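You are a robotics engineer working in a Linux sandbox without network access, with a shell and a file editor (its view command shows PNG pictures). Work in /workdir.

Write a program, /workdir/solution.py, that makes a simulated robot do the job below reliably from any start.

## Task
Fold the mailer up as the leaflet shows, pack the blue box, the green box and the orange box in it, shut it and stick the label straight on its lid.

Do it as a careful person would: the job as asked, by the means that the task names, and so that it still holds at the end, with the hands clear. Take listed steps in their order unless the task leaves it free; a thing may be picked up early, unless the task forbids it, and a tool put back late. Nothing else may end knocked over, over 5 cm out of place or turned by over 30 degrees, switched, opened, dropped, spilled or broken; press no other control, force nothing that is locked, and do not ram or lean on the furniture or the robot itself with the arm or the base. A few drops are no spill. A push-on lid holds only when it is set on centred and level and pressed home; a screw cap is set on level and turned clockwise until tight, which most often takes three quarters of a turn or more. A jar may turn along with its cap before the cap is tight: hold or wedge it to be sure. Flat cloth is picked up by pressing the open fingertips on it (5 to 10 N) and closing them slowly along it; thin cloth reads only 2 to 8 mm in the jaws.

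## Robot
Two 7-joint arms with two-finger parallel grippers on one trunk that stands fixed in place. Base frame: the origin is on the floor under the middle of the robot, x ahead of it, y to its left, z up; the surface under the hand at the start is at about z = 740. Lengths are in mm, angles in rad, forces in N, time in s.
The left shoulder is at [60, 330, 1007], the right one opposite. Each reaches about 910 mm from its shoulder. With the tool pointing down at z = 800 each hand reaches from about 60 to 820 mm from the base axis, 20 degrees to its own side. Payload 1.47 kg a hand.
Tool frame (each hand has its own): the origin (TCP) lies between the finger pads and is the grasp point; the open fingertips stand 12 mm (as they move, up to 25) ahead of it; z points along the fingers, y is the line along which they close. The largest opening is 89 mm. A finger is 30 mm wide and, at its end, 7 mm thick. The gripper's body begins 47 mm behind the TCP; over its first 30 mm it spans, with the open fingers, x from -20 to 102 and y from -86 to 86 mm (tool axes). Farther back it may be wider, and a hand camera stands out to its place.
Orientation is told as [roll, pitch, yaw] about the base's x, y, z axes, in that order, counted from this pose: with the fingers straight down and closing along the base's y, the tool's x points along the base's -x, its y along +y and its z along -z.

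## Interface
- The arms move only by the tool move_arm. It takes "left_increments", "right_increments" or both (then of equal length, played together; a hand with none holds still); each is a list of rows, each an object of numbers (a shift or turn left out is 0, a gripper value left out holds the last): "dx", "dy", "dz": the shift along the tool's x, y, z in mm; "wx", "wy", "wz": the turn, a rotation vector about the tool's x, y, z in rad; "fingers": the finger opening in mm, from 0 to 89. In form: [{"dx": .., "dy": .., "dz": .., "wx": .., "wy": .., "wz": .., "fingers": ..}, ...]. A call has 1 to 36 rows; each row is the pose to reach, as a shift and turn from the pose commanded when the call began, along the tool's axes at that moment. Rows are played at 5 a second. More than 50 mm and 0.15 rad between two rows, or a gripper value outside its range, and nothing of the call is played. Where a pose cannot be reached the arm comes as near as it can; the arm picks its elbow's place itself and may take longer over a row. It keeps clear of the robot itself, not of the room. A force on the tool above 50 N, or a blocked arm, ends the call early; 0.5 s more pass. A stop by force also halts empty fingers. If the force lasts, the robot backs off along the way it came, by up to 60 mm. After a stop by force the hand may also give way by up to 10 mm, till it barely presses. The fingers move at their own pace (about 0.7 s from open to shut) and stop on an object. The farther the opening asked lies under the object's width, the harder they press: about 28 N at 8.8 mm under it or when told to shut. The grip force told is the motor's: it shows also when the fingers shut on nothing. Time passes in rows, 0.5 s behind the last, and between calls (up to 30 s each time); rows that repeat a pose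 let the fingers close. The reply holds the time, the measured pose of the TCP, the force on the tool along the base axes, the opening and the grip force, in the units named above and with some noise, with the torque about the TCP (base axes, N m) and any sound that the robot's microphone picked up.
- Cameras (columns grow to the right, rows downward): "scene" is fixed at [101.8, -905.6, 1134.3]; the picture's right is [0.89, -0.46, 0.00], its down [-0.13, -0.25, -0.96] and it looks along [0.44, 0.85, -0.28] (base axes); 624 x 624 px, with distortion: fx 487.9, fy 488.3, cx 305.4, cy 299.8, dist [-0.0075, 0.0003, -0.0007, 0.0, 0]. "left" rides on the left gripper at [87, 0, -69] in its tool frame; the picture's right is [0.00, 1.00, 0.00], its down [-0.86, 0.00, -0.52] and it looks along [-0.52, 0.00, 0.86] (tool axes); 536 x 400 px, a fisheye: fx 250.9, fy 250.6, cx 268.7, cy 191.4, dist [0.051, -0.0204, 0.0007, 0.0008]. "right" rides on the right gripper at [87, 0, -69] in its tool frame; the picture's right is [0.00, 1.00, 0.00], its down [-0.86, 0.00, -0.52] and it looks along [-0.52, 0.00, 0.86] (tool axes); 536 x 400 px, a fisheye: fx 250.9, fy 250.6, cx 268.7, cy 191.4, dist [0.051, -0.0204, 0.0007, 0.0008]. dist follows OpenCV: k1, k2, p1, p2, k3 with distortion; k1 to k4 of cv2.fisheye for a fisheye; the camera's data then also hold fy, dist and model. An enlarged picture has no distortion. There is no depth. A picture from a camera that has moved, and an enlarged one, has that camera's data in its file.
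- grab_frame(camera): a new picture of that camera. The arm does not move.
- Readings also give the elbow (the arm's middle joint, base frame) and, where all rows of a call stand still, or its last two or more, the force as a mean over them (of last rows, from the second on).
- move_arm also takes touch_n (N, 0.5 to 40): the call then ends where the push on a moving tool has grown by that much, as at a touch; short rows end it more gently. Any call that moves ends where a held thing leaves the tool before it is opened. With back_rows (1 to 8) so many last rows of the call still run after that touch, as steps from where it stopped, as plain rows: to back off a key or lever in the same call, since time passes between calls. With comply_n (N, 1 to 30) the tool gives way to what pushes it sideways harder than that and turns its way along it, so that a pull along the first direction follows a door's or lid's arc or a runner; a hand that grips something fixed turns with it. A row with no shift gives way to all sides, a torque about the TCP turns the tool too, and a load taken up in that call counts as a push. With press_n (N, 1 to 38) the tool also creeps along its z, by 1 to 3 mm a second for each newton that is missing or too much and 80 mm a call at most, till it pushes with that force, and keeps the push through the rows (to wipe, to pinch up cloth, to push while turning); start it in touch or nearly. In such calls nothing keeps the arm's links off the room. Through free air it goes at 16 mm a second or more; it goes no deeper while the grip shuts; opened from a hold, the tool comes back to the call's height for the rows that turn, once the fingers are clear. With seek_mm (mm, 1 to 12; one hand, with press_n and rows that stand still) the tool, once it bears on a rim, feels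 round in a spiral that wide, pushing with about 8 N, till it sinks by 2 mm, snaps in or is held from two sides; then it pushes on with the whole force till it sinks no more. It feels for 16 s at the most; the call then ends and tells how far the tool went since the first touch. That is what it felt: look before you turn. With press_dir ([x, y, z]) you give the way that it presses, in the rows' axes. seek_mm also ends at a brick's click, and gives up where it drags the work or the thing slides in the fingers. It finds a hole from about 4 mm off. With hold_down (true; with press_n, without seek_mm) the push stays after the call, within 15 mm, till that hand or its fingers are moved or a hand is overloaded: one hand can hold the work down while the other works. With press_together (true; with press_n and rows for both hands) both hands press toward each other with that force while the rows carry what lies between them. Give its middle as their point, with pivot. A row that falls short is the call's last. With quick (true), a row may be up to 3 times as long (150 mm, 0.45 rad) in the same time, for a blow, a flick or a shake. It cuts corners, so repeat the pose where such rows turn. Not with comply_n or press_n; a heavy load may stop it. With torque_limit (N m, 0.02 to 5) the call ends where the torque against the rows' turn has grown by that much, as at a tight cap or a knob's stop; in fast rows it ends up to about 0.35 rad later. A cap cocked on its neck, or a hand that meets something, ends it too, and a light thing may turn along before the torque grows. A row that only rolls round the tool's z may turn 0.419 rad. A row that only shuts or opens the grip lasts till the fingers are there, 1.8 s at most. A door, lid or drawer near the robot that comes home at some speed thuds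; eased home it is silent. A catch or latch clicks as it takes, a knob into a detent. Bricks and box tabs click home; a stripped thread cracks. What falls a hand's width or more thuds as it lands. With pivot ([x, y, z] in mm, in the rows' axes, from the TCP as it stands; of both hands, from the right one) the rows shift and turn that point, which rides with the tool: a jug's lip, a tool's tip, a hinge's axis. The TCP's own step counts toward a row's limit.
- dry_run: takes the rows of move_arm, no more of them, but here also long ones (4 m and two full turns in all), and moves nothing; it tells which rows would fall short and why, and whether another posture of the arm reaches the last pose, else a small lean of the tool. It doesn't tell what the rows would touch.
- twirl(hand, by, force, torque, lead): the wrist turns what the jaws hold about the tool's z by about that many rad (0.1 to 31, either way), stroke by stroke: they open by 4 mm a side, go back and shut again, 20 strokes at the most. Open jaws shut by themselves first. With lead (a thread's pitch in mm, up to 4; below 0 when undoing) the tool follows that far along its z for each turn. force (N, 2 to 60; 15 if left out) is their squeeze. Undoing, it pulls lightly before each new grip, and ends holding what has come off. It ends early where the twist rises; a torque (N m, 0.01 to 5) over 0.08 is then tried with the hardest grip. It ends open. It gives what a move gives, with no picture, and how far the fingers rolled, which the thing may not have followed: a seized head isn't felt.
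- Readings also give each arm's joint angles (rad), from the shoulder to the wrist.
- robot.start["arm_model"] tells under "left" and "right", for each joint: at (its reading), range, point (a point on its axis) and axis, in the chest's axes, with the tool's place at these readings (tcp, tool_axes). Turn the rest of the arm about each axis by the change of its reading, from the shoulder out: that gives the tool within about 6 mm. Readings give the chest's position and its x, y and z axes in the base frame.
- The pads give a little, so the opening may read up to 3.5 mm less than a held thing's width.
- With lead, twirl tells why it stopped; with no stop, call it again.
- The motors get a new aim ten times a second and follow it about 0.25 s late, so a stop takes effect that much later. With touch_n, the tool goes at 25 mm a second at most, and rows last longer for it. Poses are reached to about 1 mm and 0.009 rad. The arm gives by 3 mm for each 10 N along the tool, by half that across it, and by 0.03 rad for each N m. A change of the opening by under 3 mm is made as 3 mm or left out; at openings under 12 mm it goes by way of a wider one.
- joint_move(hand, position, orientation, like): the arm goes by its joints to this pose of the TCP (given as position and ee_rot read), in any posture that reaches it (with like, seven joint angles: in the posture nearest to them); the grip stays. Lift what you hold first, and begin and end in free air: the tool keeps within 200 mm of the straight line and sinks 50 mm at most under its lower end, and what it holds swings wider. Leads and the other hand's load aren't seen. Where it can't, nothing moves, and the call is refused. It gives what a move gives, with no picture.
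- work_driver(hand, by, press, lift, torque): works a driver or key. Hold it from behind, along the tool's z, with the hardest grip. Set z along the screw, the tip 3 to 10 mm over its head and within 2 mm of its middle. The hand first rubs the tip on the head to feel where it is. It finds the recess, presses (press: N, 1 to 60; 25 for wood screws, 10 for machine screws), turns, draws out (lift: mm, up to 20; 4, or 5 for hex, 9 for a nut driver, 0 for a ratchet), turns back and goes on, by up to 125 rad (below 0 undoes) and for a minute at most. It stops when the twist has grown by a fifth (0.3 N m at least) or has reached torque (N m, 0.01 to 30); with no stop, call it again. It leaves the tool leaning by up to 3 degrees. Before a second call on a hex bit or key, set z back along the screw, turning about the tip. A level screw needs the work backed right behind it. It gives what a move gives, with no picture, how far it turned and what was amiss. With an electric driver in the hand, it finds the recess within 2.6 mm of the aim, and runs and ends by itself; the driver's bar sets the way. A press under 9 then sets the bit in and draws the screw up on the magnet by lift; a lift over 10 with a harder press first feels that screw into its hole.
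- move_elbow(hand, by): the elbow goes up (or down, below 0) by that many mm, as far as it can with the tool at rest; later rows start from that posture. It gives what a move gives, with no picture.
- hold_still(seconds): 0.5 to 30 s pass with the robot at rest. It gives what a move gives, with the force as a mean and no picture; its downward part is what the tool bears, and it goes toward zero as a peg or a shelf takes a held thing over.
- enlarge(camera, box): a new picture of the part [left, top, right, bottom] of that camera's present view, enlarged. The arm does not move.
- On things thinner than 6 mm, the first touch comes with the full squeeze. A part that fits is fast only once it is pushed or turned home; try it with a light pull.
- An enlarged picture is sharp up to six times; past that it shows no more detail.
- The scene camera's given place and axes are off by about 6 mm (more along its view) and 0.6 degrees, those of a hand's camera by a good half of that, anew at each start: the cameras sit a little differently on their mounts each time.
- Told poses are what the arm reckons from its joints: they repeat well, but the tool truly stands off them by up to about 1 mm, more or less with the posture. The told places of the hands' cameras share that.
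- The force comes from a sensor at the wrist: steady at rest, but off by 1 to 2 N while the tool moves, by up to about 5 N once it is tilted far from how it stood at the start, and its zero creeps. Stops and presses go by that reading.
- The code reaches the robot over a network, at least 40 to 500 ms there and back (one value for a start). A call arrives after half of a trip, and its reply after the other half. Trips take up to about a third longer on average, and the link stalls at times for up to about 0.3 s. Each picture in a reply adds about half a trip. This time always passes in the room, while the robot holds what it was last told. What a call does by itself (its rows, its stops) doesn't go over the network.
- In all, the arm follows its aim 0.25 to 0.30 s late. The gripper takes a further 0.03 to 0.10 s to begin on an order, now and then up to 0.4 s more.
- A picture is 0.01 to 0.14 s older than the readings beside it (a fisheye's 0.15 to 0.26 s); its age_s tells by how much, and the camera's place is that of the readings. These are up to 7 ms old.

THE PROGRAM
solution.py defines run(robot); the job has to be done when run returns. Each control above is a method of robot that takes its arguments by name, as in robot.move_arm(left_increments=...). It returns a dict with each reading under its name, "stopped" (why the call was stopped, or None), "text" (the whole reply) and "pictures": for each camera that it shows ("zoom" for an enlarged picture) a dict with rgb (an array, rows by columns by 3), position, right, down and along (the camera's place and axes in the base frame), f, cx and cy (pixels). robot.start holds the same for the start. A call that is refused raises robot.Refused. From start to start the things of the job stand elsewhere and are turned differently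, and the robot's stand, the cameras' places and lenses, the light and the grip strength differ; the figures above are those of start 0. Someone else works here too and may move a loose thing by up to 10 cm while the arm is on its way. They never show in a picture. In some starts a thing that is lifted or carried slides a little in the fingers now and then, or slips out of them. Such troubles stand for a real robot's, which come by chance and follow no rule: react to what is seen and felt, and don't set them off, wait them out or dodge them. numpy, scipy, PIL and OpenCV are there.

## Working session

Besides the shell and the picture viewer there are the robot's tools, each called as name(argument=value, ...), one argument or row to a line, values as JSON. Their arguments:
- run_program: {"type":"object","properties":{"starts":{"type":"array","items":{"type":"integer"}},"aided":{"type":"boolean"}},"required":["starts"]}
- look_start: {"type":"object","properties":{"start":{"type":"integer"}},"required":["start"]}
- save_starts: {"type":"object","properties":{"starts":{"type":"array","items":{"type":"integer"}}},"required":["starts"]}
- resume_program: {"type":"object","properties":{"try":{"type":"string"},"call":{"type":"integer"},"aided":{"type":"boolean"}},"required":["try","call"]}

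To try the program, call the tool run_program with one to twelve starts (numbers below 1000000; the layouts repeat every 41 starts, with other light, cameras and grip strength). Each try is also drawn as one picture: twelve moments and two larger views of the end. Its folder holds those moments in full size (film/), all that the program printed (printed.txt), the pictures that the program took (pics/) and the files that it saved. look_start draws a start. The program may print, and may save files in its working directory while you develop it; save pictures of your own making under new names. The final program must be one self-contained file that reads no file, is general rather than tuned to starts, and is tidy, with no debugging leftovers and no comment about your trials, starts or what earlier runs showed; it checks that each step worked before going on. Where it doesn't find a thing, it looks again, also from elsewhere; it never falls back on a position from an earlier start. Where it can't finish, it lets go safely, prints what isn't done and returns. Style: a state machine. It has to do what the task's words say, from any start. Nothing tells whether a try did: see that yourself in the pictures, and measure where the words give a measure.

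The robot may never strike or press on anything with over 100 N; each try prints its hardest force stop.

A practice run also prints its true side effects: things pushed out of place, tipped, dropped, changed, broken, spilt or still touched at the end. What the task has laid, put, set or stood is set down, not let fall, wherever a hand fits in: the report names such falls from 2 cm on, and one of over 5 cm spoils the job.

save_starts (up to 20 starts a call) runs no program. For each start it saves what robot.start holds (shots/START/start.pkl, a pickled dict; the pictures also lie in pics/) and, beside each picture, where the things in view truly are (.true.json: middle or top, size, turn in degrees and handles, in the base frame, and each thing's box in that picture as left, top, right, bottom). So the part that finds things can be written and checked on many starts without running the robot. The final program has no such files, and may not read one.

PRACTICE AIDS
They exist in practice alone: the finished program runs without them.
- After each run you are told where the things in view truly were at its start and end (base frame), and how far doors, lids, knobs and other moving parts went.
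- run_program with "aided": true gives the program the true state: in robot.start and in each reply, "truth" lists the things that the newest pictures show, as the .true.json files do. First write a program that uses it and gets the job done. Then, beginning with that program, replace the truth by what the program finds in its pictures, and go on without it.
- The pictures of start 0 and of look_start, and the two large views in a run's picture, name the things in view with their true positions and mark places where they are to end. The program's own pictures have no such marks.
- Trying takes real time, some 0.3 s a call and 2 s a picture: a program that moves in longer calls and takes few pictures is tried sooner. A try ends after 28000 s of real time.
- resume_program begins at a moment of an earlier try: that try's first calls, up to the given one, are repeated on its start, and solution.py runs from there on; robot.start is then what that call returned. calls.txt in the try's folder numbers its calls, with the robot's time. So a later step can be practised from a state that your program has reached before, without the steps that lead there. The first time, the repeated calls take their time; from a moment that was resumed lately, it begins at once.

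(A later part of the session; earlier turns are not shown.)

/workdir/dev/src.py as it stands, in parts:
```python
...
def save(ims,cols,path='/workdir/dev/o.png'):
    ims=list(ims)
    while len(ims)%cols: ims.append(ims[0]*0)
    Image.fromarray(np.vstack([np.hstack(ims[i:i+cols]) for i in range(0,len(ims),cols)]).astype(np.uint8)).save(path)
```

run_program(
  starts=[40,1082,1083,1084,1085,1086,1087,1088,1089,1090,1091,1092],
)

```text
start 40: the program ran to its end; ended at 1496 s after 671 calls; force stops 0; side effects: none; picture: runs/080_start40/film.png
truly, at the start (base frame, mm): mailer middle [463.0, -34.0, 741.0], turned -78.0 degrees; blue box middle [456.0, 353.0, 748.0], turned -89.0 degrees; mailer inside top [466.0, -33.0, 743.0], turned -78.0 degrees; green box middle [542.0, 274.0, 748.0], turned 112.0 degrees; orange box middle [708.0, 266.0, 748.0], turned -13.0 degrees; label middle [484.0, -467.0, 800.0], turned -90.0 degrees; mailer right front ear middle [403.0, -163.0, 741.0], turned to -0.0 degrees (shut 90.0, open 0.0); mailer right outer wall middle [490.0, -160.0, 741.0], turned to -0.0 degrees (shut 90.0, open 0.0); mailer right wall top middle [499.0, -198.0, 741.0], turned to -0.0 degrees (shut 90.0, open 0.0); mailer right inner wall middle [507.0, -235.0, 741.0], turned to -0.0 degrees (shut 90.0, open 0.0); mailer left inner wall middle [418.0, 167.0, 741.0], turned to -0.0 degrees (shut 90.0, open 0.0); mailer front wall middle [378.0, -53.0, 741.0], turned to 0.0 degrees (shut 90.0, open 0.0); mailer left wall top middle [426.0, 130.0, 741.0], turned to -0.0 degrees (shut 90.0, open 0.0); mailer right back ear middle [570.0, -126.0, 741.0], turned to 0.0 degrees (shut 90.0, open 0.0); mailer left outer wall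 middle [435.0, 92.0, 741.0], turned to -0.0 degrees (shut 90.0, open 0.0); mailer left back ear middle [522.0, 94.0, 741.0], turned to 0.0 degrees (shut 90.0, open 0.0)
truly, at the end (base frame, mm): label middle [455.0, 9.0, 812.0], turned -91.0 degrees; label feeder middle [532.0, -467.0, 775.0], turned -90.0 degrees; mailer left wall top middle [459.0, 119.0, 813.0], turned to 89.9 degrees (shut 90.0, open 0.0)
truly, parts that move: mailer right front ear turns from 90 (shut) to 0 (open) degrees: -0 at the start, -9.5 to 158.2 on the way, 89.5 at the end; mailer right outer wall turns from 90 (shut) to 0 (open) degrees: -0 at the start, -0 to 90.4 on the way, 89.6 at the end; mailer right wall top turns from 90 (shut) to 0 (open) degrees: -0 at the start, -0 to 93.8 on the way, 92.5 at the end; mailer right inner wall turns from 90 (shut) to 0 (open) degrees: -0 at the start, -0 to 109.9 on the way, 86.9 at the end; mailer left inner wall turns from 90 (shut) to 0 (open) degrees: -0 at the start, -0 to 110.2 on the way, 89.5 at the end; mailer front wall turns from 90 (shut) to 0 (open) degrees: 0 at the start, 0 to 139.7 on the way, 89.3 at the end; mailer left wall top turns from 90 (shut) to 0 (open) degrees: -0 at the start, -0 to 93.1 on the way, 89.9 at the end; mailer right back ear turns from 90 (shut) to 0 (open) degrees: 0 at the start, 0 to 165.8 on the way, 89.5 at the end

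start 1082: the program ran to its end; ended at 1540 s after 659 calls; force stops 0; side effects: none; picture: runs/080_start1082/film.png
truly, at the start (base frame, mm): mailer middle [443.0, 128.0, 741.0], turned 156.0 degrees; blue box middle [439.0, 393.0, 748.0], turned -133.0 degrees; mailer inside top [441.0, 124.0, 743.0], turned 156.0 degrees; green box middle [344.0, 458.0, 748.0], turned 0.0 degrees; orange box middle [583.0, 417.0, 748.0], turned -172.0 degrees; label middle [487.0, -250.0, 800.0], turned -91.0 degrees; mailer left back ear middle [511.0, 4.0, 741.0], turned to 0.0 degrees (shut 90.0, open 0.0); mailer back wall middle [408.0, 48.0, 741.0], turned to -0.0 degrees (shut 90.0, open 0.0); mailer left lid wing middle [472.0, -73.0, 741.0], turned to 0.0 degrees (shut 90.0, open 0.0); mailer lid middle [373.0, -30.0, 741.0], turned to -0.0 degrees (shut 90.0, open 0.0); mailer left outer wall middle [561.0, 76.0, 741.0], turned to -0.0 degrees (shut 90.0, open 0.0); mailer left wall top middle [596.0, 60.0, 741.0], turned to -0.0 degrees (shut 90.0, open 0.0); mailer tuck flap middle [340.0, -105.0, 741.0], turned to -0.0 degrees (shut 90.0, open 0.0); mailer left inner wall middle [631.0, 45.0, 741.0], turned to -0.0 degrees (shut 90.0, open 0.0); mailer right back ear middle [305.0, 95.0, 741.0], turned to 0.0 degrees (shut 90.0, open 0.0); mailer right lid wing middle [275.0, 14.0, 741.0], turned to 0.0 degrees (shut 90.0, open 0.0)
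truly, at the end (base frame, mm): mailer middle [458.0, 28.0, 741.0], turned -91.0 degrees; label middle [457.0, 9.0, 812.0], turned -90.0 degrees; label feeder middle [536.0, -251.0, 775.0], turned -91.0 degrees; mailer left wall top middle [458.0, 119.0, 813.0], turned to 88.7 degrees (shut 90.0, open 0.0)
truly, parts that move: mailer left back ear turns from 90 (shut) to 0 (open) degrees: 0 at the start, 0 to 166.5 on the way, 89.5 at the end; mailer back wall turns from 90 (shut) to 0 (open) degrees: -0 at the start, -0.1 to 91.1 on the way, 91.1 at the end; mailer left lid wing turns from 90 (shut) to 0 (open) degrees: 0 at the start, 0 to 167.7 on the way, 93.8 at the end; mailer lid turns from 90 (shut) to 0 (open) degrees: -0 at the start, -4 to 91.5 on the way, 91.5 at the end; mailer left outer wall turns from 90 (shut) to 0 (open) degrees: -0 at the start, -0 to 90.3 on the way, 89.6 at the end; mailer left wall top turns from 90 (shut) to 0 (open) degrees: -0 at the start, -0 to 92.4 on the way, 88.7 at the end; mailer tuck flap turns from 90 (shut) to 0 (open) degrees: -0 at the start, -35.8 to 116.9 on the way, 88.1 at the end; mailer left inner wall turns from 90 (shut) to 0 (open) degrees: -0 at the start, -0 to 109.6 on the way, 90.7 at the end

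start 1083: the program ran to its end; ended at 1460 s after 659 calls; force stops 0; side effects: none; picture: runs/080_start1083/film.png
truly, at the start (base frame, mm): mailer middle [553.0, -28.0, 742.0], turned -140.0 degrees; blue box middle [373.0, 210.0, 748.0], turned 168.0 degrees; mailer inside top [556.0, -31.0, 743.0], turned -140.0 degrees; green box middle [367.0, -65.0, 748.0], turned -35.0 degrees; orange box middle [550.0, 198.0, 748.0], turned -41.0 degrees; label middle [445.0, -469.0, 800.0], turned -99.0 degrees; mailer front wall middle [497.0, 38.0, 742.0], turned to 0.0 degrees (shut 90.0, open 0.0); mailer right inner wall middle [397.0, -161.0, 742.0], turned to -0.0 degrees (shut 90.0, open 0.0); mailer right wall top middle [425.0, -137.0, 742.0], turned to -0.0 degrees (shut 90.0, open 0.0); mailer right outer wall middle [455.0, -111.0, 742.0], turned to 0.0 degrees (shut 90.0, open 0.0); mailer left front ear middle [584.0, 110.0, 742.0], turned to -0.0 degrees (shut 90.0, open 0.0); mailer right back ear middle [523.0, -166.0, 742.0], turned to -0.0 degrees (shut 90.0, open 0.0); mailer right front ear middle [412.0, -36.0, 742.0], turned to 0.0 degrees (shut 90.0, open 0.0); mailer right lid wing middle [582.0, -228.0, 742.0], turned to -0.0 degrees (shut 90.0, open 0.0); mailer left outer wall middle [651.0, 56.0, 742.0], turned to 0.1 degrees (shut 90.0, open 0.0); mailer back wall middle [610.0, -94.0, 742.0], turned to 0.0 degrees (shut 90.0, open 0.0)
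truly, at the end (base frame, mm): label middle [455.0, 8.0, 812.0], turned -90.0 degrees; label feeder middle [493.0, -477.0, 775.0], turned -99.0 degrees; mailer left wall top middle [457.0, 120.0, 813.0], turned to 89.0 degrees (shut 90.0, open 0.0)
truly, parts that move: mailer front wall turns from 90 (shut) to 0 (open) degrees: 0 at the start, 0 to 139.4 on the way, 89.3 at the end; mailer right inner wall turns from 90 (shut) to 0 (open) degrees: -0 at the start, -0 to 110.4 on the way, 89.3 at the end; mailer right wall top turns from 90 (shut) to 0 (open) degrees: -0 at the start, -0 to 91.8 on the way, 90.1 at the end; mailer right outer wall turns from 90 (shut) to 0 (open) degrees: 0 at the start, 0 to 90.5 on the way, 89.6 at the end; mailer left front ear turns from 90 (shut) to 0 (open) degrees: -0 at the start, -8.9 to 162.8 on the way, 89.5 at the end; mailer right back ear turns from 90 (shut) to 0 (open) degrees: -0 at the start, -0 to 167.5 on the way, 89.5 at the end; mailer right front ear turns from 90 (shut) to 0 (open) degrees: 0 at the start, -8.9 to 159.9 on the way, 89.5 at the end; mailer right lid wing turns from 90 (shut) to 0 (open) degrees: -0 at the start, -0 to 166.9 on the way, 93.1 at the end

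start 1084: the program ran to its end; ended at 1533 s after 634 calls; force stops 0; side effects: none; picture: runs/080_start1084/film.png
truly, at the start (base frame, mm): mailer middle [584.0, 103.0, 741.0], turned -35.0 degrees; blue box middle [330.0, 299.0, 748.0], turned 40.0 degrees; mailer inside top [587.0, 106.0, 743.0], turned -35.0 degrees; green box middle [336.0, 450.0, 748.0], turned 2.0 degrees; orange box middle [502.0, 333.0, 748.0], turned -48.0 degrees; label middle [550.0, -299.0, 800.0], turned -101.0 degrees; mailer left inner wall middle [415.0, 220.0, 741.0], turned to -0.0 degrees (shut 90.0, open 0.0); mailer front wall middle [535.0, 32.0, 741.0], turned to 0.0 degrees (shut 90.0, open 0.0); mailer left wall top middle [446.0, 199.0, 741.0], turned to -0.0 degrees (shut 90.0, open 0.0); mailer left front ear middle [443.0, 97.0, 741.0], turned to -0.0 degrees (shut 90.0, open 0.0); mailer left outer wall middle [478.0, 176.0, 741.0], turned to -0.0 degrees (shut 90.0, open 0.0); mailer left back ear middle [541.0, 237.0, 741.0], turned to 0.0 degrees (shut 90.0, open 0.0); mailer right front ear middle [628.0, -32.0, 741.0], turned to -0.0 degrees (shut 90.0, open 0.0); mailer left lid wing middle [593.0, 305.0, 741.0], turned to 0.0 degrees (shut 90.0, open 0.0); mailer right outer wall middle [690.0, 29.0, 741.0], turned to -0.0 degrees (shut 90.0, open 0.0); mailer back wall middle [634.0, 174.0, 741.0], turned to -0.0 degrees (shut 90.0, open 0.0)
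truly, at the end (base frame, mm): label middle [458.0, 4.0, 812.0], turned -91.0 degrees; label feeder middle [597.0, -308.0, 775.0], turned -101.0 degrees; mailer left wall top middle [459.0, 115.0, 813.0], turned to 86.9 degrees (shut 90.0, open 0.0)
truly, parts that move: mailer left inner wall turns from 90 (shut) to 0 (open) degrees: -0 at the start, -0 to 109.8 on the way, 92.5 at the end; mailer front wall turns from 90 (shut) to 0 (open) degrees: 0 at the start, 0 to 137.5 on the way, 89.3 at the end; mailer left wall top turns from 90 (shut) to 0 (open) degrees: -0 at the start, -0 to 91 on the way, 86.9 at the end; mailer left front ear turns from 90 (shut) to 0 (open) degrees: -0 at the start, -5.3 to 162 on the way, 89.5 at the end; mailer left outer wall turns from 90 (shut) to 0 (open) degrees: -0 at the start, -0 to 90.3 on the way, 89.6 at the end; mailer left back ear turns from 90 (shut) to 0 (open) degrees: 0 at the start, 0 to 166.2 on the way, 89.5 at the end; mailer right front ear turns from 90 (shut) to 0 (open) degrees: -0 at the start, -5.3 to 157.6 on the way, 89.5 at the end; mailer left lid wing turns from 90 (shut) to 0 (open) degrees: 0 at the start, 0 to 166.1 on the way, 93.2 at the end

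start 1085: the program ran to its end; ended at 1437 s after 689 calls; force stops 0; side effects: none; picture: runs/080_start1085/film.png
truly, at the start (base frame, mm): mailer middle [478.0, -91.0, 741.0], turned 159.0 degrees; blue box middle [581.0, 259.0, 748.0], turned 145.0 degrees; mailer inside top [477.0, -95.0, 743.0], turned 159.0 degrees; green box middle [564.0, 88.0, 748.0], turned -131.0 degrees; orange box middle [467.0, 227.0, 748.0], turned 119.0 degrees; label middle [458.0, -471.0, 800.0], turned -103.0 degrees; mailer right front ear middle [403.0, 29.0, 741.0], turned to -0.0 degrees (shut 90.0, open 0.0); mailer lid middle [417.0, -252.0, 741.0], turned to -0.0 degrees (shut 90.0, open 0.0); mailer back wall middle [447.0, -173.0, 741.0], turned to -0.0 degrees (shut 90.0, open 0.0); mailer right lid wing middle [317.0, -214.0, 741.0], turned to 0.0 degrees (shut 90.0, open 0.0); mailer right back ear middle [343.0, -131.0, 741.0], turned to 0.0 degrees (shut 90.0, open 0.0); mailer front wall middle [509.0, -10.0, 741.0], turned to 0.0 degrees (shut 90.0, open 0.0); mailer tuck flap middle [389.0, -329.0, 741.0], turned to -0.0 degrees (shut 90.0, open 0.0); mailer left lid wing middle [519.0, -290.0, 741.0], turned to 0.0 degrees (shut 90.0, open 0.0); mailer left back ear middle [554.0, -211.0, 741.0], turned to 0.0 degrees (shut 90.0, open 0.0); mailer right outer wall middle [357.0, -46.0, 741.0], turned to -0.0 degrees (shut 90.0, open 0.0)
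truly, at the end (base frame, mm): label middle [458.0, 5.0, 812.0], turned -91.0 degrees; label feeder middle [505.0, -482.0, 775.0], turned -103.0 degrees; mailer left wall top middle [460.0, 116.0, 813.0], turned to 88.2 degrees (shut 90.0, open 0.0)
truly, parts that move: mailer right front ear turns from 90 (shut) to 0 (open) degrees: -0 at the start, -7.1 to 160.8 on the way, 89.5 at the end; mailer lid turns from 90 (shut) to 0 (open) degrees: -0 at the start, -4 to 91.5 on the way, 91.5 at the end; mailer back wall turns from 90 (shut) to 0 (open) degrees: -0 at the start, -0.1 to 91.1 on the way, 91.1 at the end; mailer right lid wing turns from 90 (shut) to 0 (open) degrees: 0 at the start, 0 to 169.3 on the way, 94.3 at the end; mailer right back ear turns from 90 (shut) to 0 (open) degrees: 0 at the start, 0 to 165.9 on the way, 89.5 at the end; mailer front wall turns from 90 (shut) to 0 (open) degrees: 0 at the start, 0 to 138.5 on the way, 89.3 at the end; mailer tuck flap turns from 90 (shut) to 0 (open) degrees: -0 at the start, -35.9 to 116.3 on the way, 88.1 at the end; mailer left lid wing turns from 90 (shut) to 0 (open) degrees: 0 at the start, 0 to 166.1 on the way, 92.5 at the end
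Trying to pack the boxes: the green box has slipped from the fingers.

start 1086: the program ran to its end; ended at 1565 s after 668 calls; force stops 1, the hardest at 50 N; side effects: none; picture: runs/080_start1086/film.png
truly, at the start (base frame, mm): mailer middle [485.0, 66.0, 741.0], turned -113.0 degrees; blue box middle [685.0, 205.0, 748.0], turned -44.0 degrees; mailer inside top [489.0, 64.0, 743.0], turned -113.0 degrees; green box middle [508.0, 374.0, 748.0], turned 47.0 degrees; orange box middle [739.0, 398.0, 748.0], turned 32.0 degrees; label middle [606.0, -277.0, 800.0], turned -129.0 degrees; mailer right front ear middle [362.0, -4.0, 741.0], turned to -0.0 degrees (shut 90.0, open 0.0); mailer right outer wall middle [434.0, -53.0, 741.0], turned to -0.0 degrees (shut 90.0, open 0.0); mailer right wall top middle [418.0, -88.0, 741.0], turned to -0.0 degrees (shut 90.0, open 0.0); mailer right inner wall middle [403.0, -123.0, 741.0], turned to -0.0 degrees (shut 90.0, open 0.0); mailer right back ear middle [519.0, -72.0, 741.0], turned to 0.0 degrees (shut 90.0, open 0.0); mailer front wall middle [405.0, 100.0, 741.0], turned to 0.0 degrees (shut 90.0, open 0.0); mailer left inner wall middle [566.0, 255.0, 741.0], turned to -0.0 degrees (shut 90.0, open 0.0); mailer left front ear middle [451.0, 203.0, 741.0], turned to -0.0 degrees (shut 90.0, open 0.0); mailer left wall top middle [551.0, 220.0, 741.0], turned to -0.0 degrees (shut 90.0, open 0.0); mailer left outer wall middle [536.0, 184.0, 741.0], turned to -0.0 degrees (shut 90.0, open 0.0)
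truly, at the end (base frame, mm): label middle [460.0, 10.0, 812.0], turned -91.0 degrees; mailer left wall top middle [460.0, 121.0, 813.0], turned to 87.7 degrees (shut 90.0, open 0.0)
truly, parts that move: mailer right front ear turns from 90 (shut) to 0 (open) degrees: -0 at the start, -4.3 to 158.6 on the way, 89.5 at the end; mailer right outer wall turns from 90 (shut) to 0 (open) degrees: -0 at the start, -0 to 90.5 on the way, 89.6 at the end; mailer right wall top turns from 90 (shut) to 0 (open) degrees: -0 at the start, -0.1 to 93.3 on the way, 90.5 at the end; mailer right inner wall turns from 90 (shut) to 0 (open) degrees: -0 at the start, -0.1 to 110 on the way, 88.9 at the end; mailer right back ear turns from 90 (shut) to 0 (open) degrees: 0 at the start, 0 to 169.2 on the way, 89.7 at the end; mailer front wall turns from 90 (shut) to 0 (open) degrees: 0 at the start, 0 to 136.9 on the way, 89.3 at the end; mailer left inner wall turns from 90 (shut) to 0 (open) degrees: -0 at the start, -0.1 to 109.6 on the way, 91.7 at the end; mailer left front ear turns from 90 (shut) to 0 (open) degrees: -0 at the start, -4.3 to 160 on the way, 89.5 at the end
Trying to fold the front wall and the tuck flap: the arm was stopped: stopped in row 9 (left hand): the force on the tool passed its limit at 50 N (the readings are from after the stop); the commanded pose is now the measured one.

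start 1087: the program ran to its end; ended at 1362 s after 657 calls; force stops 0; side effects: none; picture: runs/080_start1087/film.png
truly, at the start (base frame, mm): mailer middle [416.0, -112.0, 741.0], turned -47.0 degrees; blue box middle [472.0, 352.0, 748.0], turned -2.0 degrees; mailer inside top [419.0, -109.0, 743.0], turned -47.0 degrees; green box middle [419.0, 200.0, 748.0], turned 15.0 degrees; orange box middle [285.0, 176.0, 748.0], turned 37.0 degrees; label middle [290.0, -414.0, 800.0], turned -105.0 degrees; mailer front wall middle [352.0, -171.0, 741.0], turned to 0.0 degrees (shut 90.0, open 0.0); mailer right outer wall middle [504.0, -207.0, 741.0], turned to -0.0 degrees (shut 90.0, open 0.0); mailer right front ear middle [430.0, -253.0, 741.0], turned to -0.0 degrees (shut 90.0, open 0.0); mailer back wall middle [480.0, -53.0, 741.0], turned to -0.0 degrees (shut 90.0, open 0.0); mailer right back ear middle [555.0, -137.0, 741.0], turned to 0.0 degrees (shut 90.0, open 0.0); mailer right wall top middle [530.0, -236.0, 741.0], turned to -0.0 degrees (shut 90.0, open 0.0); mailer right inner wall middle [556.0, -263.0, 741.0], turned to -0.0 degrees (shut 90.0, open 0.0); mailer left front ear middle [277.0, -87.0, 741.0], turned to -0.0 degrees (shut 90.0, open 0.0); mailer left outer wall middle [329.0, -17.0, 741.0], turned to -0.0 degrees (shut 90.0, open 0.0); mailer left back ear middle [403.0, 29.0, 741.0], turned to 0.0 degrees (shut 90.0, open 0.0)
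truly, at the end (base frame, mm): label middle [458.0, 15.0, 812.0], turned -91.0 degrees; label feeder middle [336.0, -427.0, 775.0], turned -105.0 degrees; mailer left wall top middle [460.0, 123.0, 812.0], turned to 90.5 degrees (shut 90.0, open 0.0)
truly, parts that move: mailer front wall turns from 90 (shut) to 0 (open) degrees: 0 at the start, 0 to 141 on the way, 89.3 at the end; mailer right outer wall turns from 90 (shut) to 0 (open) degrees: -0 at the start, -0 to 90.4 on the way, 89.6 at the end; mailer right front ear turns from 90 (shut) to 0 (open) degrees: -0 at the start, -12.3 to 163 on the way, 89.5 at the end; mailer back wall turns from 90 (shut) to 0 (open) degrees: -0 at the start, -0.1 to 91.1 on the way, 91.1 at the end; mailer right back ear turns from 90 (shut) to 0 (open) degrees: 0 at the start, 0 to 167.7 on the way, 89.5 at the end; mailer right wall top turns from 90 (shut) to 0 (open) degrees: -0 at the start, -0.1 to 94.2 on the way, 93.2 at the end; mailer right inner wall turns from 90 (shut) to 0 (open) degrees: -0 at the start, -0 to 109.8 on the way, 86.2 at the end; mailer left front ear turns from 90 (shut) to 0 (open) degrees: -0 at the start, -12.3 to 159.4 on the way, 89.5 at the end

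start 1088: the program ran to its end; ended at 1579 s after 673 calls; force stops 0; side effects: none; picture: runs/080_start1088/film.png
truly, at the start (base frame, mm): mailer middle [447.0, -53.0, 741.0], turned -114.0 degrees; blue box middle [395.0, 209.0, 748.0], turned -130.0 degrees; mailer inside top [450.0, -55.0, 743.0], turned -114.0 degrees; green box middle [512.0, 352.0, 748.0], turned 13.0 degrees; orange box middle [539.0, 251.0, 748.0], turned 131.0 degrees; label middle [486.0, -436.0, 800.0], turned -90.0 degrees; mailer right outer wall middle [393.0, -171.0, 741.0], turned to -0.0 degrees (shut 90.0, open 0.0); mailer left front ear middle [415.0, 85.0, 741.0], turned to -0.0 degrees (shut 90.0, open 0.0); mailer right wall top middle [377.0, -206.0, 741.0], turned to -0.0 degrees (shut 90.0, open 0.0); mailer right back ear middle [478.0, -191.0, 741.0], turned to 0.0 degrees (shut 90.0, open 0.0); mailer left inner wall middle [532.0, 134.0, 741.0], turned to -0.0 degrees (shut 90.0, open 0.0); mailer right inner wall middle [361.0, -241.0, 741.0], turned to -0.0 degrees (shut 90.0, open 0.0); mailer left wall top middle [516.0, 99.0, 741.0], turned to -0.0 degrees (shut 90.0, open 0.0); mailer left outer wall middle [500.0, 64.0, 741.0], turned to -0.0 degrees (shut 90.0, open 0.0); mailer right front ear middle [322.0, -121.0, 741.0], turned to -0.0 degrees (shut 90.0, open 0.0); mailer right lid wing middle [558.0, -223.0, 741.0], turned to 0.0 degrees (shut 90.0, open 0.0)
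truly, at the end (base frame, mm): label middle [461.0, 9.0, 812.0], turned -90.0 degrees; label feeder middle [534.0, -436.0, 775.0], turned -90.0 degrees; mailer left wall top middle [461.0, 119.0, 812.0], turned to 90.7 degrees (shut 90.0, open 0.0)
truly, parts that move: mailer right outer wall turns from 90 (shut) to 0 (open) degrees: -0 at the start, -0 to 90.4 on the way, 89.6 at the end; mailer left front ear turns from 90 (shut) to 0 (open) degrees: -0 at the start, -7.6 to 158.7 on the way, 89.5 at the end; mailer right wall top turns from 90 (shut) to 0 (open) degrees: -0 at the start, -0 to 92.8 on the way, 91.9 at the end; mailer right back ear turns from 90 (shut) to 0 (open) degrees: 0 at the start, 0 to 165.9 on the way, 89.5 at the end; mailer left inner wall turns from 90 (shut) to 0 (open) degrees: -0 at the start, -0 to 101 on the way, 88.7 at the end; mailer right inner wall turns from 90 (shut) to 0 (open) degrees: -0 at the start, -0 to 109.8 on the way, 87.6 at the end; mailer left wall top turns from 90 (shut) to 0 (open) degrees: -0 at the start, -0 to 93.7 on the way, 90.7 at the end; mailer left outer wall turns from 90 (shut) to 0 (open) degrees: -0 at the start, -0 to 90.3 on the way, 89.6 at the end

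start 1089: the program ran to its end; ended at 1528 s after 653 calls; force stops 0; side effects: none; picture: runs/080_start1089/film.png
truly, at the start (base frame, mm): mailer middle [557.0, -158.0, 742.0], turned -31.0 degrees; blue box middle [725.0, 228.0, 748.0], turned -161.0 degrees; mailer inside top [559.0, -155.0, 743.0], turned -31.0 degrees; green box middle [526.0, 176.0, 748.0], turned 135.0 degrees; orange box middle [595.0, 283.0, 748.0], turned 13.0 degrees; label middle [650.0, -397.0, 800.0], turned -65.0 degrees; mailer left front ear middle [416.0, -174.0, 742.0], turned to -0.0 degrees (shut 90.0, open 0.0); mailer front wall middle [512.0, -233.0, 742.0], turned to -0.0 degrees (shut 90.0, open 0.0); mailer left outer wall middle [446.0, -92.0, 742.0], turned to -0.0 degrees (shut 90.0, open 0.0); mailer left wall top middle [413.0, -72.0, 742.0], turned to 0.0 degrees (shut 90.0, open 0.0); mailer left inner wall middle [380.0, -53.0, 742.0], turned to 0.0 degrees (shut 90.0, open 0.0); mailer left back ear middle [504.0, -27.0, 742.0], turned to 0.0 degrees (shut 90.0, open 0.0); mailer right front ear middle [610.0, -289.0, 742.0], turned to -0.0 degrees (shut 90.0, open 0.0); mailer back wall middle [602.0, -83.0, 741.0], turned to 0.0 degrees (shut 90.0, open 0.0); mailer right outer wall middle [668.0, -224.0, 742.0], turned to 0.0 degrees (shut 90.0, open 0.0); mailer left lid wing middle [552.0, 45.0, 742.0], turned to 0.1 degrees (shut 90.0, open 0.0)
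truly, at the end (base frame, mm): label middle [456.0, 10.0, 812.0], turned -91.0 degrees; mailer left wall top middle [458.0, 120.0, 813.0], turned to 89.1 degrees (shut 90.0, open 0.0)
truly, parts that move: mailer left front ear turns from 90 (shut) to 0 (open) degrees: -0 at the start, -7 to 162.4 on the way, 89.5 at the end; mailer front wall turns from 90 (shut) to 0 (open) degrees: -0 at the start, -0 to 138.5 on the way, 89.3 at the end; mailer left outer wall turns from 90 (shut) to 0 (open) degrees: -0 at the start, -0 to 90.3 on the way, 89.6 at the end; mailer left wall top turns from 90 (shut) to 0 (open) degrees: 0 at the start, 0 to 92.9 on the way, 89.1 at the end; mailer left inner wall turns from 90 (shut) to 0 (open) degrees: 0 at the start, 0 to 109 on the way, 90.4 at the end; mailer left back ear turns from 90 (shut) to 0 (open) degrees: 0 at the start, 0 to 167.6 on the way, 89.5 at the end; mailer right front ear turns from 90 (shut) to 0 (open) degrees: -0 at the start, -7 to 157.9 on the way, 89.5 at the end; mailer back wall turns from 90 (shut) to 0 (open) degrees: 0 at the start, -0.1 to 91.1 on the way, 91.1 at the end

start 1090: the program ran to its end; ended at 1465 s after 666 calls; force stops 0; side effects: none; picture: runs/080_start1090/film.png
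truly, at the start (base frame, mm): mailer middle [512.0, -38.0, 741.0], turned -94.0 degrees; blue box middle [344.0, 173.0, 748.0], turned 12.0 degrees; mailer inside top [516.0, -38.0, 743.0], turned -94.0 degrees; green box middle [465.0, 342.0, 748.0], turned -123.0 degrees; orange box middle [356.0, 269.0, 748.0], turned 78.0 degrees; label middle [268.0, -373.0, 800.0], turned -120.0 degrees; mailer right outer wall middle [503.0, -166.0, 741.0], turned to -0.0 degrees (shut 90.0, open 0.0); mailer right wall top middle [500.0, -205.0, 741.0], turned to -0.0 degrees (shut 90.0, open 0.0); mailer right back ear middle [589.0, -156.0, 741.0], turned to 0.0 degrees (shut 90.0, open 0.0); mailer right inner wall middle [497.0, -243.0, 741.0], turned to -0.0 degrees (shut 90.0, open 0.0); mailer right front ear middle [418.0, -144.0, 741.0], turned to -0.0 degrees (shut 90.0, open 0.0); mailer right lid wing middle [675.0, -158.0, 741.0], turned to 0.0 degrees (shut 90.0, open 0.0); mailer back wall middle [599.0, -44.0, 741.0], turned to -0.0 degrees (shut 90.0, open 0.0); mailer front wall middle [426.0, -31.0, 741.0], turned to 0.0 degrees (shut 90.0, open 0.0); mailer lid middle [684.0, -51.0, 741.0], turned to -0.0 degrees (shut 90.0, open 0.0); mailer left inner wall middle [527.0, 167.0, 741.0], turned to -0.0 degrees (shut 90.0, open 0.0)
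truly, at the end (base frame, mm): label middle [460.0, 7.0, 812.0], turned -90.0 degrees; label feeder middle [310.0, -398.0, 775.0], turned -120.0 degrees; mailer left wall top middle [459.0, 118.0, 813.0], turned to 89.9 degrees (shut 90.0, open 0.0)
truly, parts that move: mailer right outer wall turns from 90 (shut) to 0 (open) degrees: -0 at the start, -0 to 90.4 on the way, 89.6 at the end; mailer right wall top turns from 90 (shut) to 0 (open) degrees: -0 at the start, -0 to 93.7 on the way, 92.5 at the end; mailer right back ear turns from 90 (shut) to 0 (open) degrees: 0 at the start, 0 to 165 on the way, 89.5 at the end; mailer right inner wall turns from 90 (shut) to 0 (open) degrees: -0 at the start, -0 to 110 on the way, 86.9 at the end; mailer right front ear turns from 90 (shut) to 0 (open) degrees: -0 at the start, -9.9 to 161.2 on the way, 89.5 at the end; mailer right lid wing turns from 90 (shut) to 0 (open) degrees: 0 at the start, 0 to 167.6 on the way, 93.7 at the end; mailer back wall turns from 90 (shut) to 0 (open) degrees: -0 at the start, -0.1 to 91.1 on the way, 91.1 at the end; mailer front wall turns from 90 (shut) to 0 (open) degrees: 0 at the start, 0 to 139.9 on the way, 89.3 at the end

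start 1091: the program ran to its end; ended at 1460 s after 691 calls; force stops 0; side effects: none; picture: runs/080_start1091/film.png
truly, at the start (base frame, mm): mailer middle [640.0, 14.0, 741.0], turned 53.0 degrees; blue box middle [463.0, 422.0, 748.0], turned -21.0 degrees; mailer inside top [637.0, 16.0, 743.0], turned 53.0 degrees; green box middle [487.0, 328.0, 748.0], turned -74.0 degrees; orange box middle [634.0, 360.0, 748.0], turned -86.0 degrees; label middle [550.0, -260.0, 800.0], turned -87.0 degrees; mailer right lid wing middle [567.0, 203.0, 741.0], turned to 0.0 degrees (shut 90.0, open 0.0); mailer tuck flap middle [436.0, 166.0, 741.0], turned to -0.0 degrees (shut 90.0, open 0.0); mailer left inner wall middle [517.0, -151.0, 741.0], turned to -0.0 degrees (shut 90.0, open 0.0); mailer left lid wing middle [438.0, 30.0, 741.0], turned to 0.0 degrees (shut 90.0, open 0.0); mailer left back ear middle [504.0, -26.0, 741.0], turned to 0.0 degrees (shut 90.0, open 0.0); mailer left wall top middle [539.0, -121.0, 741.0], turned to -0.0 degrees (shut 90.0, open 0.0); mailer left outer wall middle [563.0, -90.0, 741.0], turned to -0.0 degrees (shut 90.0, open 0.0); mailer right back ear middle [639.0, 155.0, 741.0], turned to 0.0 degrees (shut 90.0, open 0.0); mailer lid middle [502.0, 117.0, 741.0], turned to -0.0 degrees (shut 90.0, open 0.0); label feeder middle [599.0, -258.0, 775.0], turned -87.0 degrees
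truly, at the end (base frame, mm): mailer middle [458.0, 29.0, 741.0], turned -90.0 degrees; label middle [458.0, 10.0, 812.0], turned -91.0 degrees; mailer left wall top middle [459.0, 120.0, 813.0], turned to 88.4 degrees (shut 90.0, open 0.0)
truly, parts that move: mailer right lid wing turns from 90 (shut) to 0 (open) degrees: 0 at the start, 0 to 167.3 on the way, 93.3 at the end; mailer tuck flap turns from 90 (shut) to 0 (open) degrees: -0 at the start, -36.3 to 115.1 on the way, 88.1 at the end; mailer left inner wall turns from 90 (shut) to 0 (open) degrees: -0 at the start, -0 to 109.9 on the way, 91.1 at the end; mailer left lid wing turns from 90 (shut) to 0 (open) degrees: 0 at the start, 0 to 168.5 on the way, 93.9 at the end; mailer left back ear turns from 90 (shut) to 0 (open) degrees: 0 at the start, 0 to 165.4 on the way, 89.5 at the end; mailer left wall top turns from 90 (shut) to 0 (open) degrees: -0 at the start, -0 to 92.4 on the way, 88.4 at the end; mailer left outer wall turns from 90 (shut) to 0 (open) degrees: -0 at the start, -0 to 90.3 on the way, 89.6 at the end; mailer right back ear turns from 90 (shut) to 0 (open) degrees: 0 at the start, 0 to 169.3 on the way, 89.5 at the end
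Trying to fold the front wall and the tuck flap: the fold has not taken.

start 1092: the program ran to its end; ended at 1638 s after 686 calls; force stops 0; side effects: none; picture: runs/080_start1092/film.png
truly, at the start (base frame, mm): mailer middle [509.0, -77.0, 741.0], turned 93.0 degrees; blue box middle [558.0, 295.0, 748.0], turned 78.0 degrees; mailer inside top [505.0, -77.0, 743.0], turned 93.0 degrees; green box middle [640.0, 157.0, 748.0], turned 1.0 degrees; orange box middle [402.0, 125.0, 748.0], turned -129.0 degrees; label middle [380.0, -357.0, 800.0], turned -92.0 degrees; mailer right inner wall middle [500.0, 129.0, 741.0], turned to -0.0 degrees (shut 90.0, open 0.0); mailer right wall top middle [501.0, 91.0, 741.0], turned to -0.0 degrees (shut 90.0, open 0.0); mailer right outer wall middle [503.0, 52.0, 741.0], turned to -0.0 degrees (shut 90.0, open 0.0); mailer right back ear middle [418.0, 32.0, 741.0], turned to 0.0 degrees (shut 90.0, open 0.0); mailer left back ear middle [428.0, -193.0, 741.0], turned to 0.0 degrees (shut 90.0, open 0.0); mailer left lid wing middle [342.0, -193.0, 741.0], turned to 0.0 degrees (shut 90.0, open 0.0); mailer left outer wall middle [515.0, -206.0, 741.0], turned to -0.0 degrees (shut 90.0, open 0.0); mailer back wall middle [422.0, -81.0, 741.0], turned to -0.0 degrees (shut 90.0, open 0.0); mailer right lid wing middle [332.0, 23.0, 741.0], turned to 0.0 degrees (shut 90.0, open 0.0); mailer left wall top middle [516.0, -244.0, 741.0], turned to -0.0 degrees (shut 90.0, open 0.0)
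truly, at the end (base frame, mm): label middle [459.0, 11.0, 812.0], turned -90.0 degrees; label feeder middle [428.0, -359.0, 775.0], turned -92.0 degrees; mailer left wall top middle [460.0, 121.0, 813.0], turned to 89.4 degrees (shut 90.0, open 0.0)
truly, parts that move: mailer right inner wall turns from 90 (shut) to 0 (open) degrees: -0 at the start, -0 to 110.6 on the way, 91.1 at the end; mailer right wall top turns from 90 (shut) to 0 (open) degrees: -0 at the start, -0 to 89.4 on the way, 88.3 at the end; mailer right outer wall turns from 90 (shut) to 0 (open) degrees: -0 at the start, -0 to 90.4 on the way, 89.6 at the end; mailer right back ear turns from 90 (shut) to 0 (open) degrees: 0 at the start, 0 to 166.9 on the way, 89.5 at the end; mailer left back ear turns from 90 (shut) to 0 (open) degrees: 0 at the start, 0 to 167.2 on the way, 89.5 at the end; mailer left lid wing turns from 90 (shut) to 0 (open) degrees: 0 at the start, 0 to 167.8 on the way, 94.1 at the end; mailer left outer wall turns from 90 (shut) to 0 (open) degrees: -0 at the start, -0 to 90.3 on the way, 89.6 at the end; mailer back wall turns from 90 (shut) to 0 (open) degrees: -0 at the start, -0.1 to 91.1 on the way, 91.1 at the end
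Trying to pack the boxes: the blue box has slipped from the fingers.
```

View /workdir/runs/080_start40/film.png

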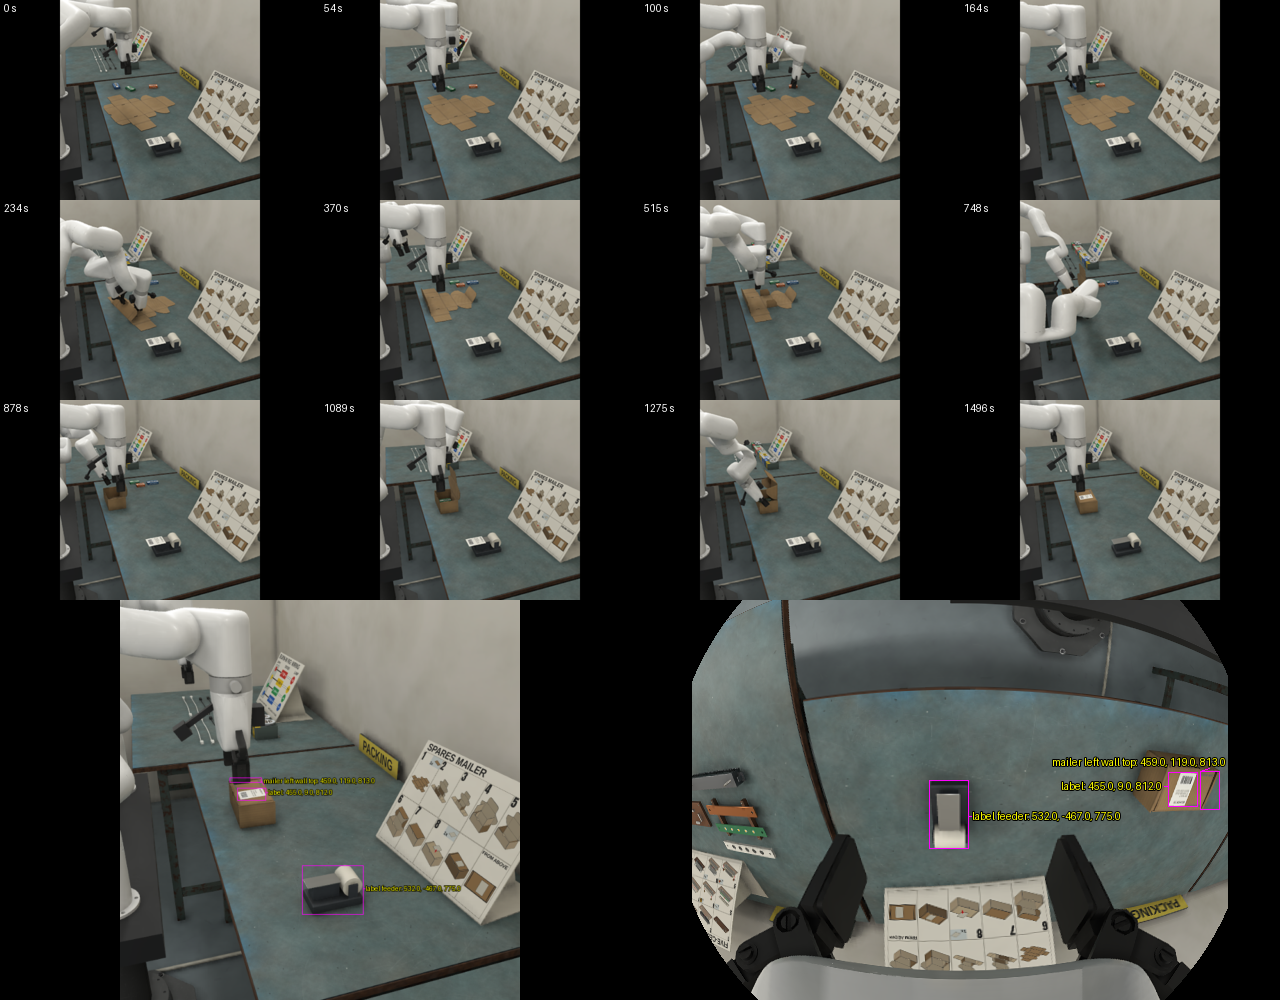

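```bash
cd /workdir && ls runs/080_start1086 && ls runs/080_start1086/pics | wc -l && ls runs/080_start1086/film && grep -n -i -E "stop|limit" runs/080_start1086/calls.txt | head -20; head -5 runs/080_start1086/calls.txt | cut -c1-300
```

```text
calls.txt
film
film.png
pics
printed.txt
solution.py
134
00_0s.png
01_54s.png
02_100s.png
03_166s.png
04_238s.png
05_365s.png
06_510s.png
07_756s.png
08_887s.png
09_1097s.png
10_1284s.png
11_1565s.png
1 1.1 s move_arm
2 1.5 s grab_frame
3 2.9 s move_arm
4 3.4 s grab_frame
5 4.8 s move_arm
```

```bash
cd /workdir && cat dev/mont.py | head -30; ls runs/080_start1086/pics | sed -n 1,200p | grep png | tr '\n' ' '; echo; sed -n 60,200p runs/080_start1086/calls.txt | tr '\n' ';' | cut -c1-4000
```

```text
import sys,glob
from PIL import Image, ImageDraw
def mont(files,out,cols=3,w=520):
    ims=[Image.open(f).convert('RGB') for f in files]
    h=max(int(i.size[1]*w/i.size[0]) for i in ims)
    M=Image.new('RGB',(w*min(cols,len(ims)),h*((len(ims)+cols-1)//cols)))
    for k,(i,f) in enumerate(zip(ims,files)):
        i=i.resize((w,int(i.size[1]*w/i.size[0])),Image.LANCZOS); ImageDraw.Draw(i).text((3,3),f.split('/')[-1][:-4],fill=(255,0,0)); M.paste(i,((k%cols)*w,(k//cols)*h))
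    M.save(out)
if __name__=='__main__':
    # mont.py run pattern cols w [from:to]
    run=sorted(glob.glob('/workdir/runs/*'),key=lambda s:int(s.split('/')[-1].split('_')[0]))[-1] if sys.argv[1]=='-' else glob.glob(f'/workdir/runs/{sys.argv[1]}*')[0]
    fs=sorted(f for f in glob.glob(f'{run}/pics/*{sys.argv[2]}*.png') if '/000_' not in f)
    if len(sys.argv)>5: fs=eval(f'fs[{sys.argv[5]}]') if ':' in sys.argv[5] else [fs[int(i)] for i in sys.argv[5].split(',')]
    print(run,len(fs)); mont(fs,'/workdir/dev/m.png',int(sys.argv[3]),int(sys.argv[4]))
000_left.png 000_right.png 000_scene.png 002_right.png 004_left.png 014_right.png 018_right.png 023_right.png 031_left.png 035_left.png 040_left.png 045_left.png 049_left.png 066_left.png 069_left.png 086_left.png 093_right.png 117_left.png 126_right.png 153_right.png 159_left.png 164_left.png 174_left.png 182_left.png 207_left.png 213_right.png 221_right.png 243_right.png 250_left.png 258_left.png 279_left.png 286_right.png 308_right.png 315_left.png 339_left.png 343_left.png 354_left.png 365_left.png 412_left.png 457_left.png 471_left.png 476_left.png 481_left.png 484_left.png 500_left.png 505_left.png 510_left.png 513_left.png 528_left.png 533_left.png 538_left.png 541_left.png 556_left.png 561_left.png 568_right.png 589_right.png 595_right.png 618_right.png 625_left.png 648_left.png 653_left.png 674_left.png 681_right.png 694_left.png 702_left.png 722_left.png 727_left.png 
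60 119.1 s move_arm;61 120.8 s move_arm;62 122.5 s move_arm;63 124.0 s move_arm;64 125.8 s move_arm;65 127.9 s joint_move;66 129.4 s move_arm;67 130.8 s move_arm;68 131.1 s grab_frame;69 135.5 s move_arm;70 141.4 s move_arm;71 145.4 s joint_move;72 147.3 s move_arm;73 148.6 s move_arm;74 148.9 s grab_frame;75 151.3 s move_arm;76 153.3 s move_arm;77 155.0 s move_arm;78 156.7 s move_arm;79 157.9 s move_arm;80 159.0 s move_arm;81 160.1 s move_arm;82 161.2 s move_arm;83 163.8 s move_arm;84 165.4 s move_arm;85 166.5 s move_arm;86 168.8 s move_arm;87 170.4 s move_arm;88 171.7 s move_arm;89 173.9 s move_arm;90 177.7 s joint_move;91 179.1 s move_arm;92 184.3 s move_arm;93 185.6 s move_arm;94 185.9 s grab_frame;95 190.2 s move_arm;96 196.2 s move_arm;97 200.7 s joint_move;98 202.5 s move_arm;99 203.8 s move_arm;100 204.3 s grab_frame;101 206.7 s move_arm;102 208.8 s move_arm;103 210.5 s move_arm;104 212.2 s move_arm;105 213.4 s move_arm;106 214.5 s move_arm;107 215.6 s move_arm;108 216.8 s move_arm;109 221.7 s move_arm;110 224.4 s move_arm;111 232.4 s move_arm;112 237.9 s move_arm;113 240.5 s move_arm;114 242.1 s move_arm;115 243.8 s move_arm;116 245.6 s move_arm;117 250.0 s joint_move;118 251.5 s move_arm;119 253.2 s move_arm;120 260.1 s joint_move;121 261.6 s move_arm;122 262.9 s move_arm;123 263.1 s grab_frame;124 264.8 s move_arm;125 268.1 s move_arm;126 271.4 s move_arm;127 272.7 s move_arm;128 273.0 s grab_frame;129 275.2 s move_arm;130 278.2 s move_arm;131 279.4 s move_arm;132 279.8 s grab_frame;133 283.1 s move_arm;134 284.7 s move_arm;135 287.8 s move_arm;136 289.7 s move_arm;137 291.0 s move_arm;138 292.9 s move_arm;139 294.8 s move_arm;140 296.0 s move_arm;141 296.3 s grab_frame;142 299.9 s move_arm;143 303.2 s move_arm;144 310.1 s joint_move;145 312.3 s move_arm;146 316.7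 s move_arm;147 318.0 s move_arm;148 318.4 s grab_frame;149 320.6 s move_arm;150 322.5 s move_arm;151 324.2 s move_arm;152 325.8 s move_arm;153 327.1 s move_arm;154 328.1 s move_arm;155 329.2 s move_arm;156 330.3 s move_arm;157 335.1 s move_arm;158 337.8 s move_arm;159 341.6 s move_arm;160 344.2 s move_arm;161 346.5 s move_arm;162 348.2 s move_arm;163 350.1 s move_arm;164 353.2 s joint_move;165 354.7 s move_arm;166 356.5 s move_arm;167 363.3 s joint_move;168 364.9 s move_arm;169 366.2 s move_arm;170 366.6 s grab_frame;171 368.4 s move_arm;172 375.7 s joint_move;173 377.2 s move_arm;174 380.5 s move_arm;175 381.8 s move_arm;176 382.1 s grab_frame;177 384.4 s move_arm;178 387.8 s move_arm;179 392.5 s move_arm;180 399.4 s joint_move;181 401.4 s move_arm;182 402.6 s move_arm;183 402.9 s grab_frame;184 405.4 s move_arm;185 407.1 s move_arm;186 408.8 s move_arm;187 410.5 s move_arm;188 411.5 s move_arm;189 412.6 s move_arm;190 413.6 s move_arm;191 418.5 s move_arm;192 421.3 s move_arm;193 428.4 s move_arm;194 430.8 s move_arm;195 432.3 s move_arm;196 434.0 s move_arm;197 435.8 s move_arm;198 439.8 s move_arm;199 441.6 s move_arm;200 444.4 s joint_move;
```

```bash
cd /workdir && python - <<'E'
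import glob,re
from PIL import Image, ImageDraw
ds=sorted(glob.glob('runs/080_start*'),key=lambda d:int(d.split('start')[1]))
W=Image.new('RGB',(4*330,3*300))
for i,d in enumerate(ds):
    p=sorted(glob.glob(d+'/pics/*.png'))[-1]
    im=Image.open(p).convert('RGB').crop((168,90,368,272)).resize((330,300),Image.LANCZOS)
    ImageDraw.Draw(im).text((3,3),d[9:],fill=(255,255,0))
    W.paste(im,((i%4)*330,(i//4)*300))
W.save('dev/m.png')
E
```

```text
(no output)
```

View /workdir/dev/m.png

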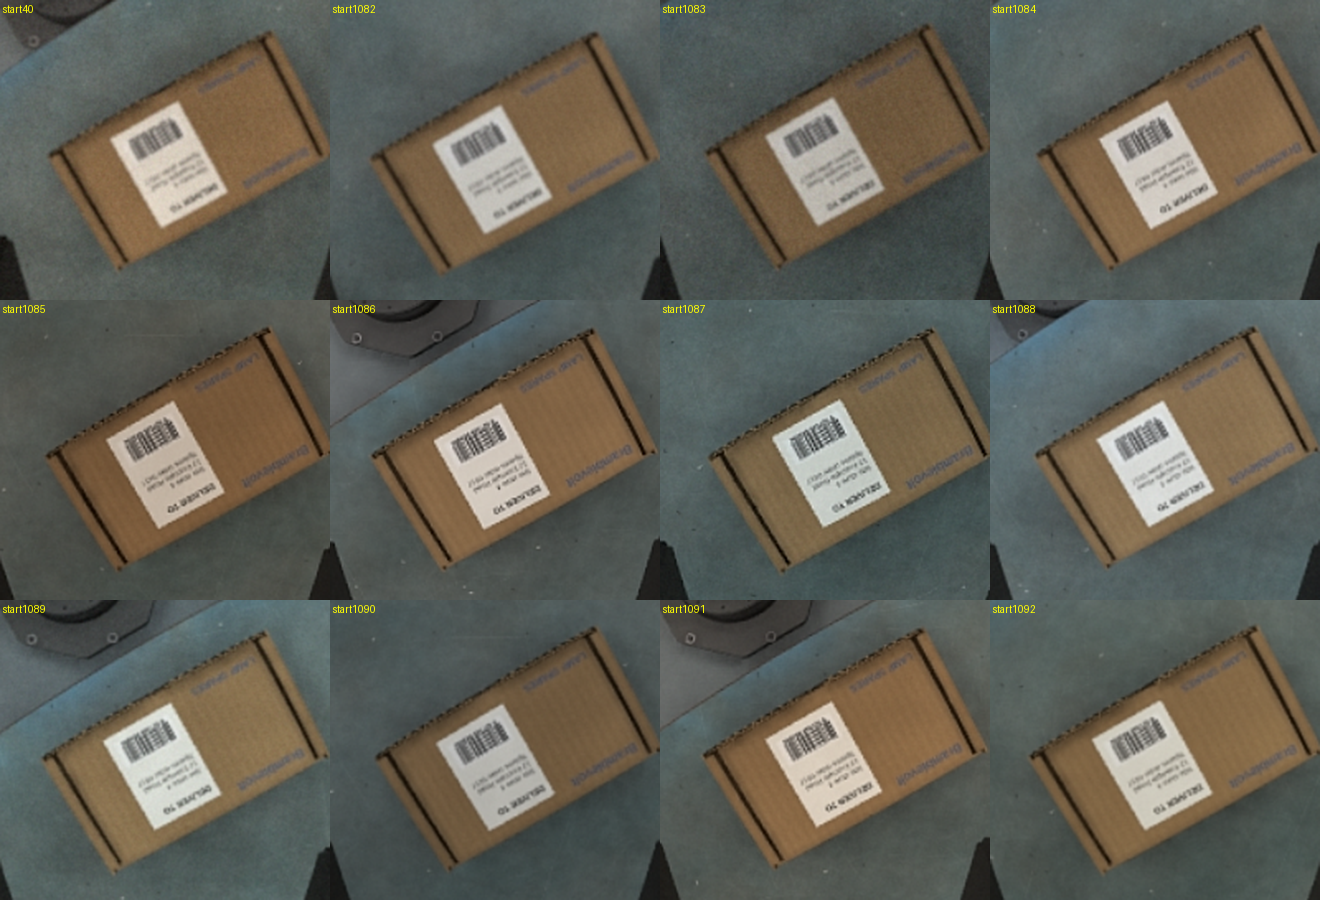

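```bash
cd /workdir && python - <<'E'
import glob,json,numpy as np
from PIL import Image, ImageDraw
ds=sorted(glob.glob('runs/080_start*'),key=lambda d:int(d.split('start')[1]))
W=Image.new('RGB',(4*330,3*270))
for i,d in enumerate(ds):
    ps=sorted(glob.glob(d+'/pics/*.png'))
    # longest late run of left-camera pictures = packing; its last picture is the final look into the tray
    runs=[];cur=[]
    for p in ps:
        if p.endswith('left.png'): cur.append(p)
        else:
            if cur: runs.append(cur)
            cur=[]
    p=max(runs[-8:],key=len)[-1]
    im=Image.open(p).convert('RGB').crop((168,110,368,274)).resize((330,270),Image.LANCZOS)
    ImageDraw.Draw(im).text((3,3),d[9:]+' '+p.split('/')[-1],fill=(255,255,0))
    W.paste(im,((i%4)*330,(i//4)*270))
W.save('dev/m.png')
E
```

```text
(no output)
```

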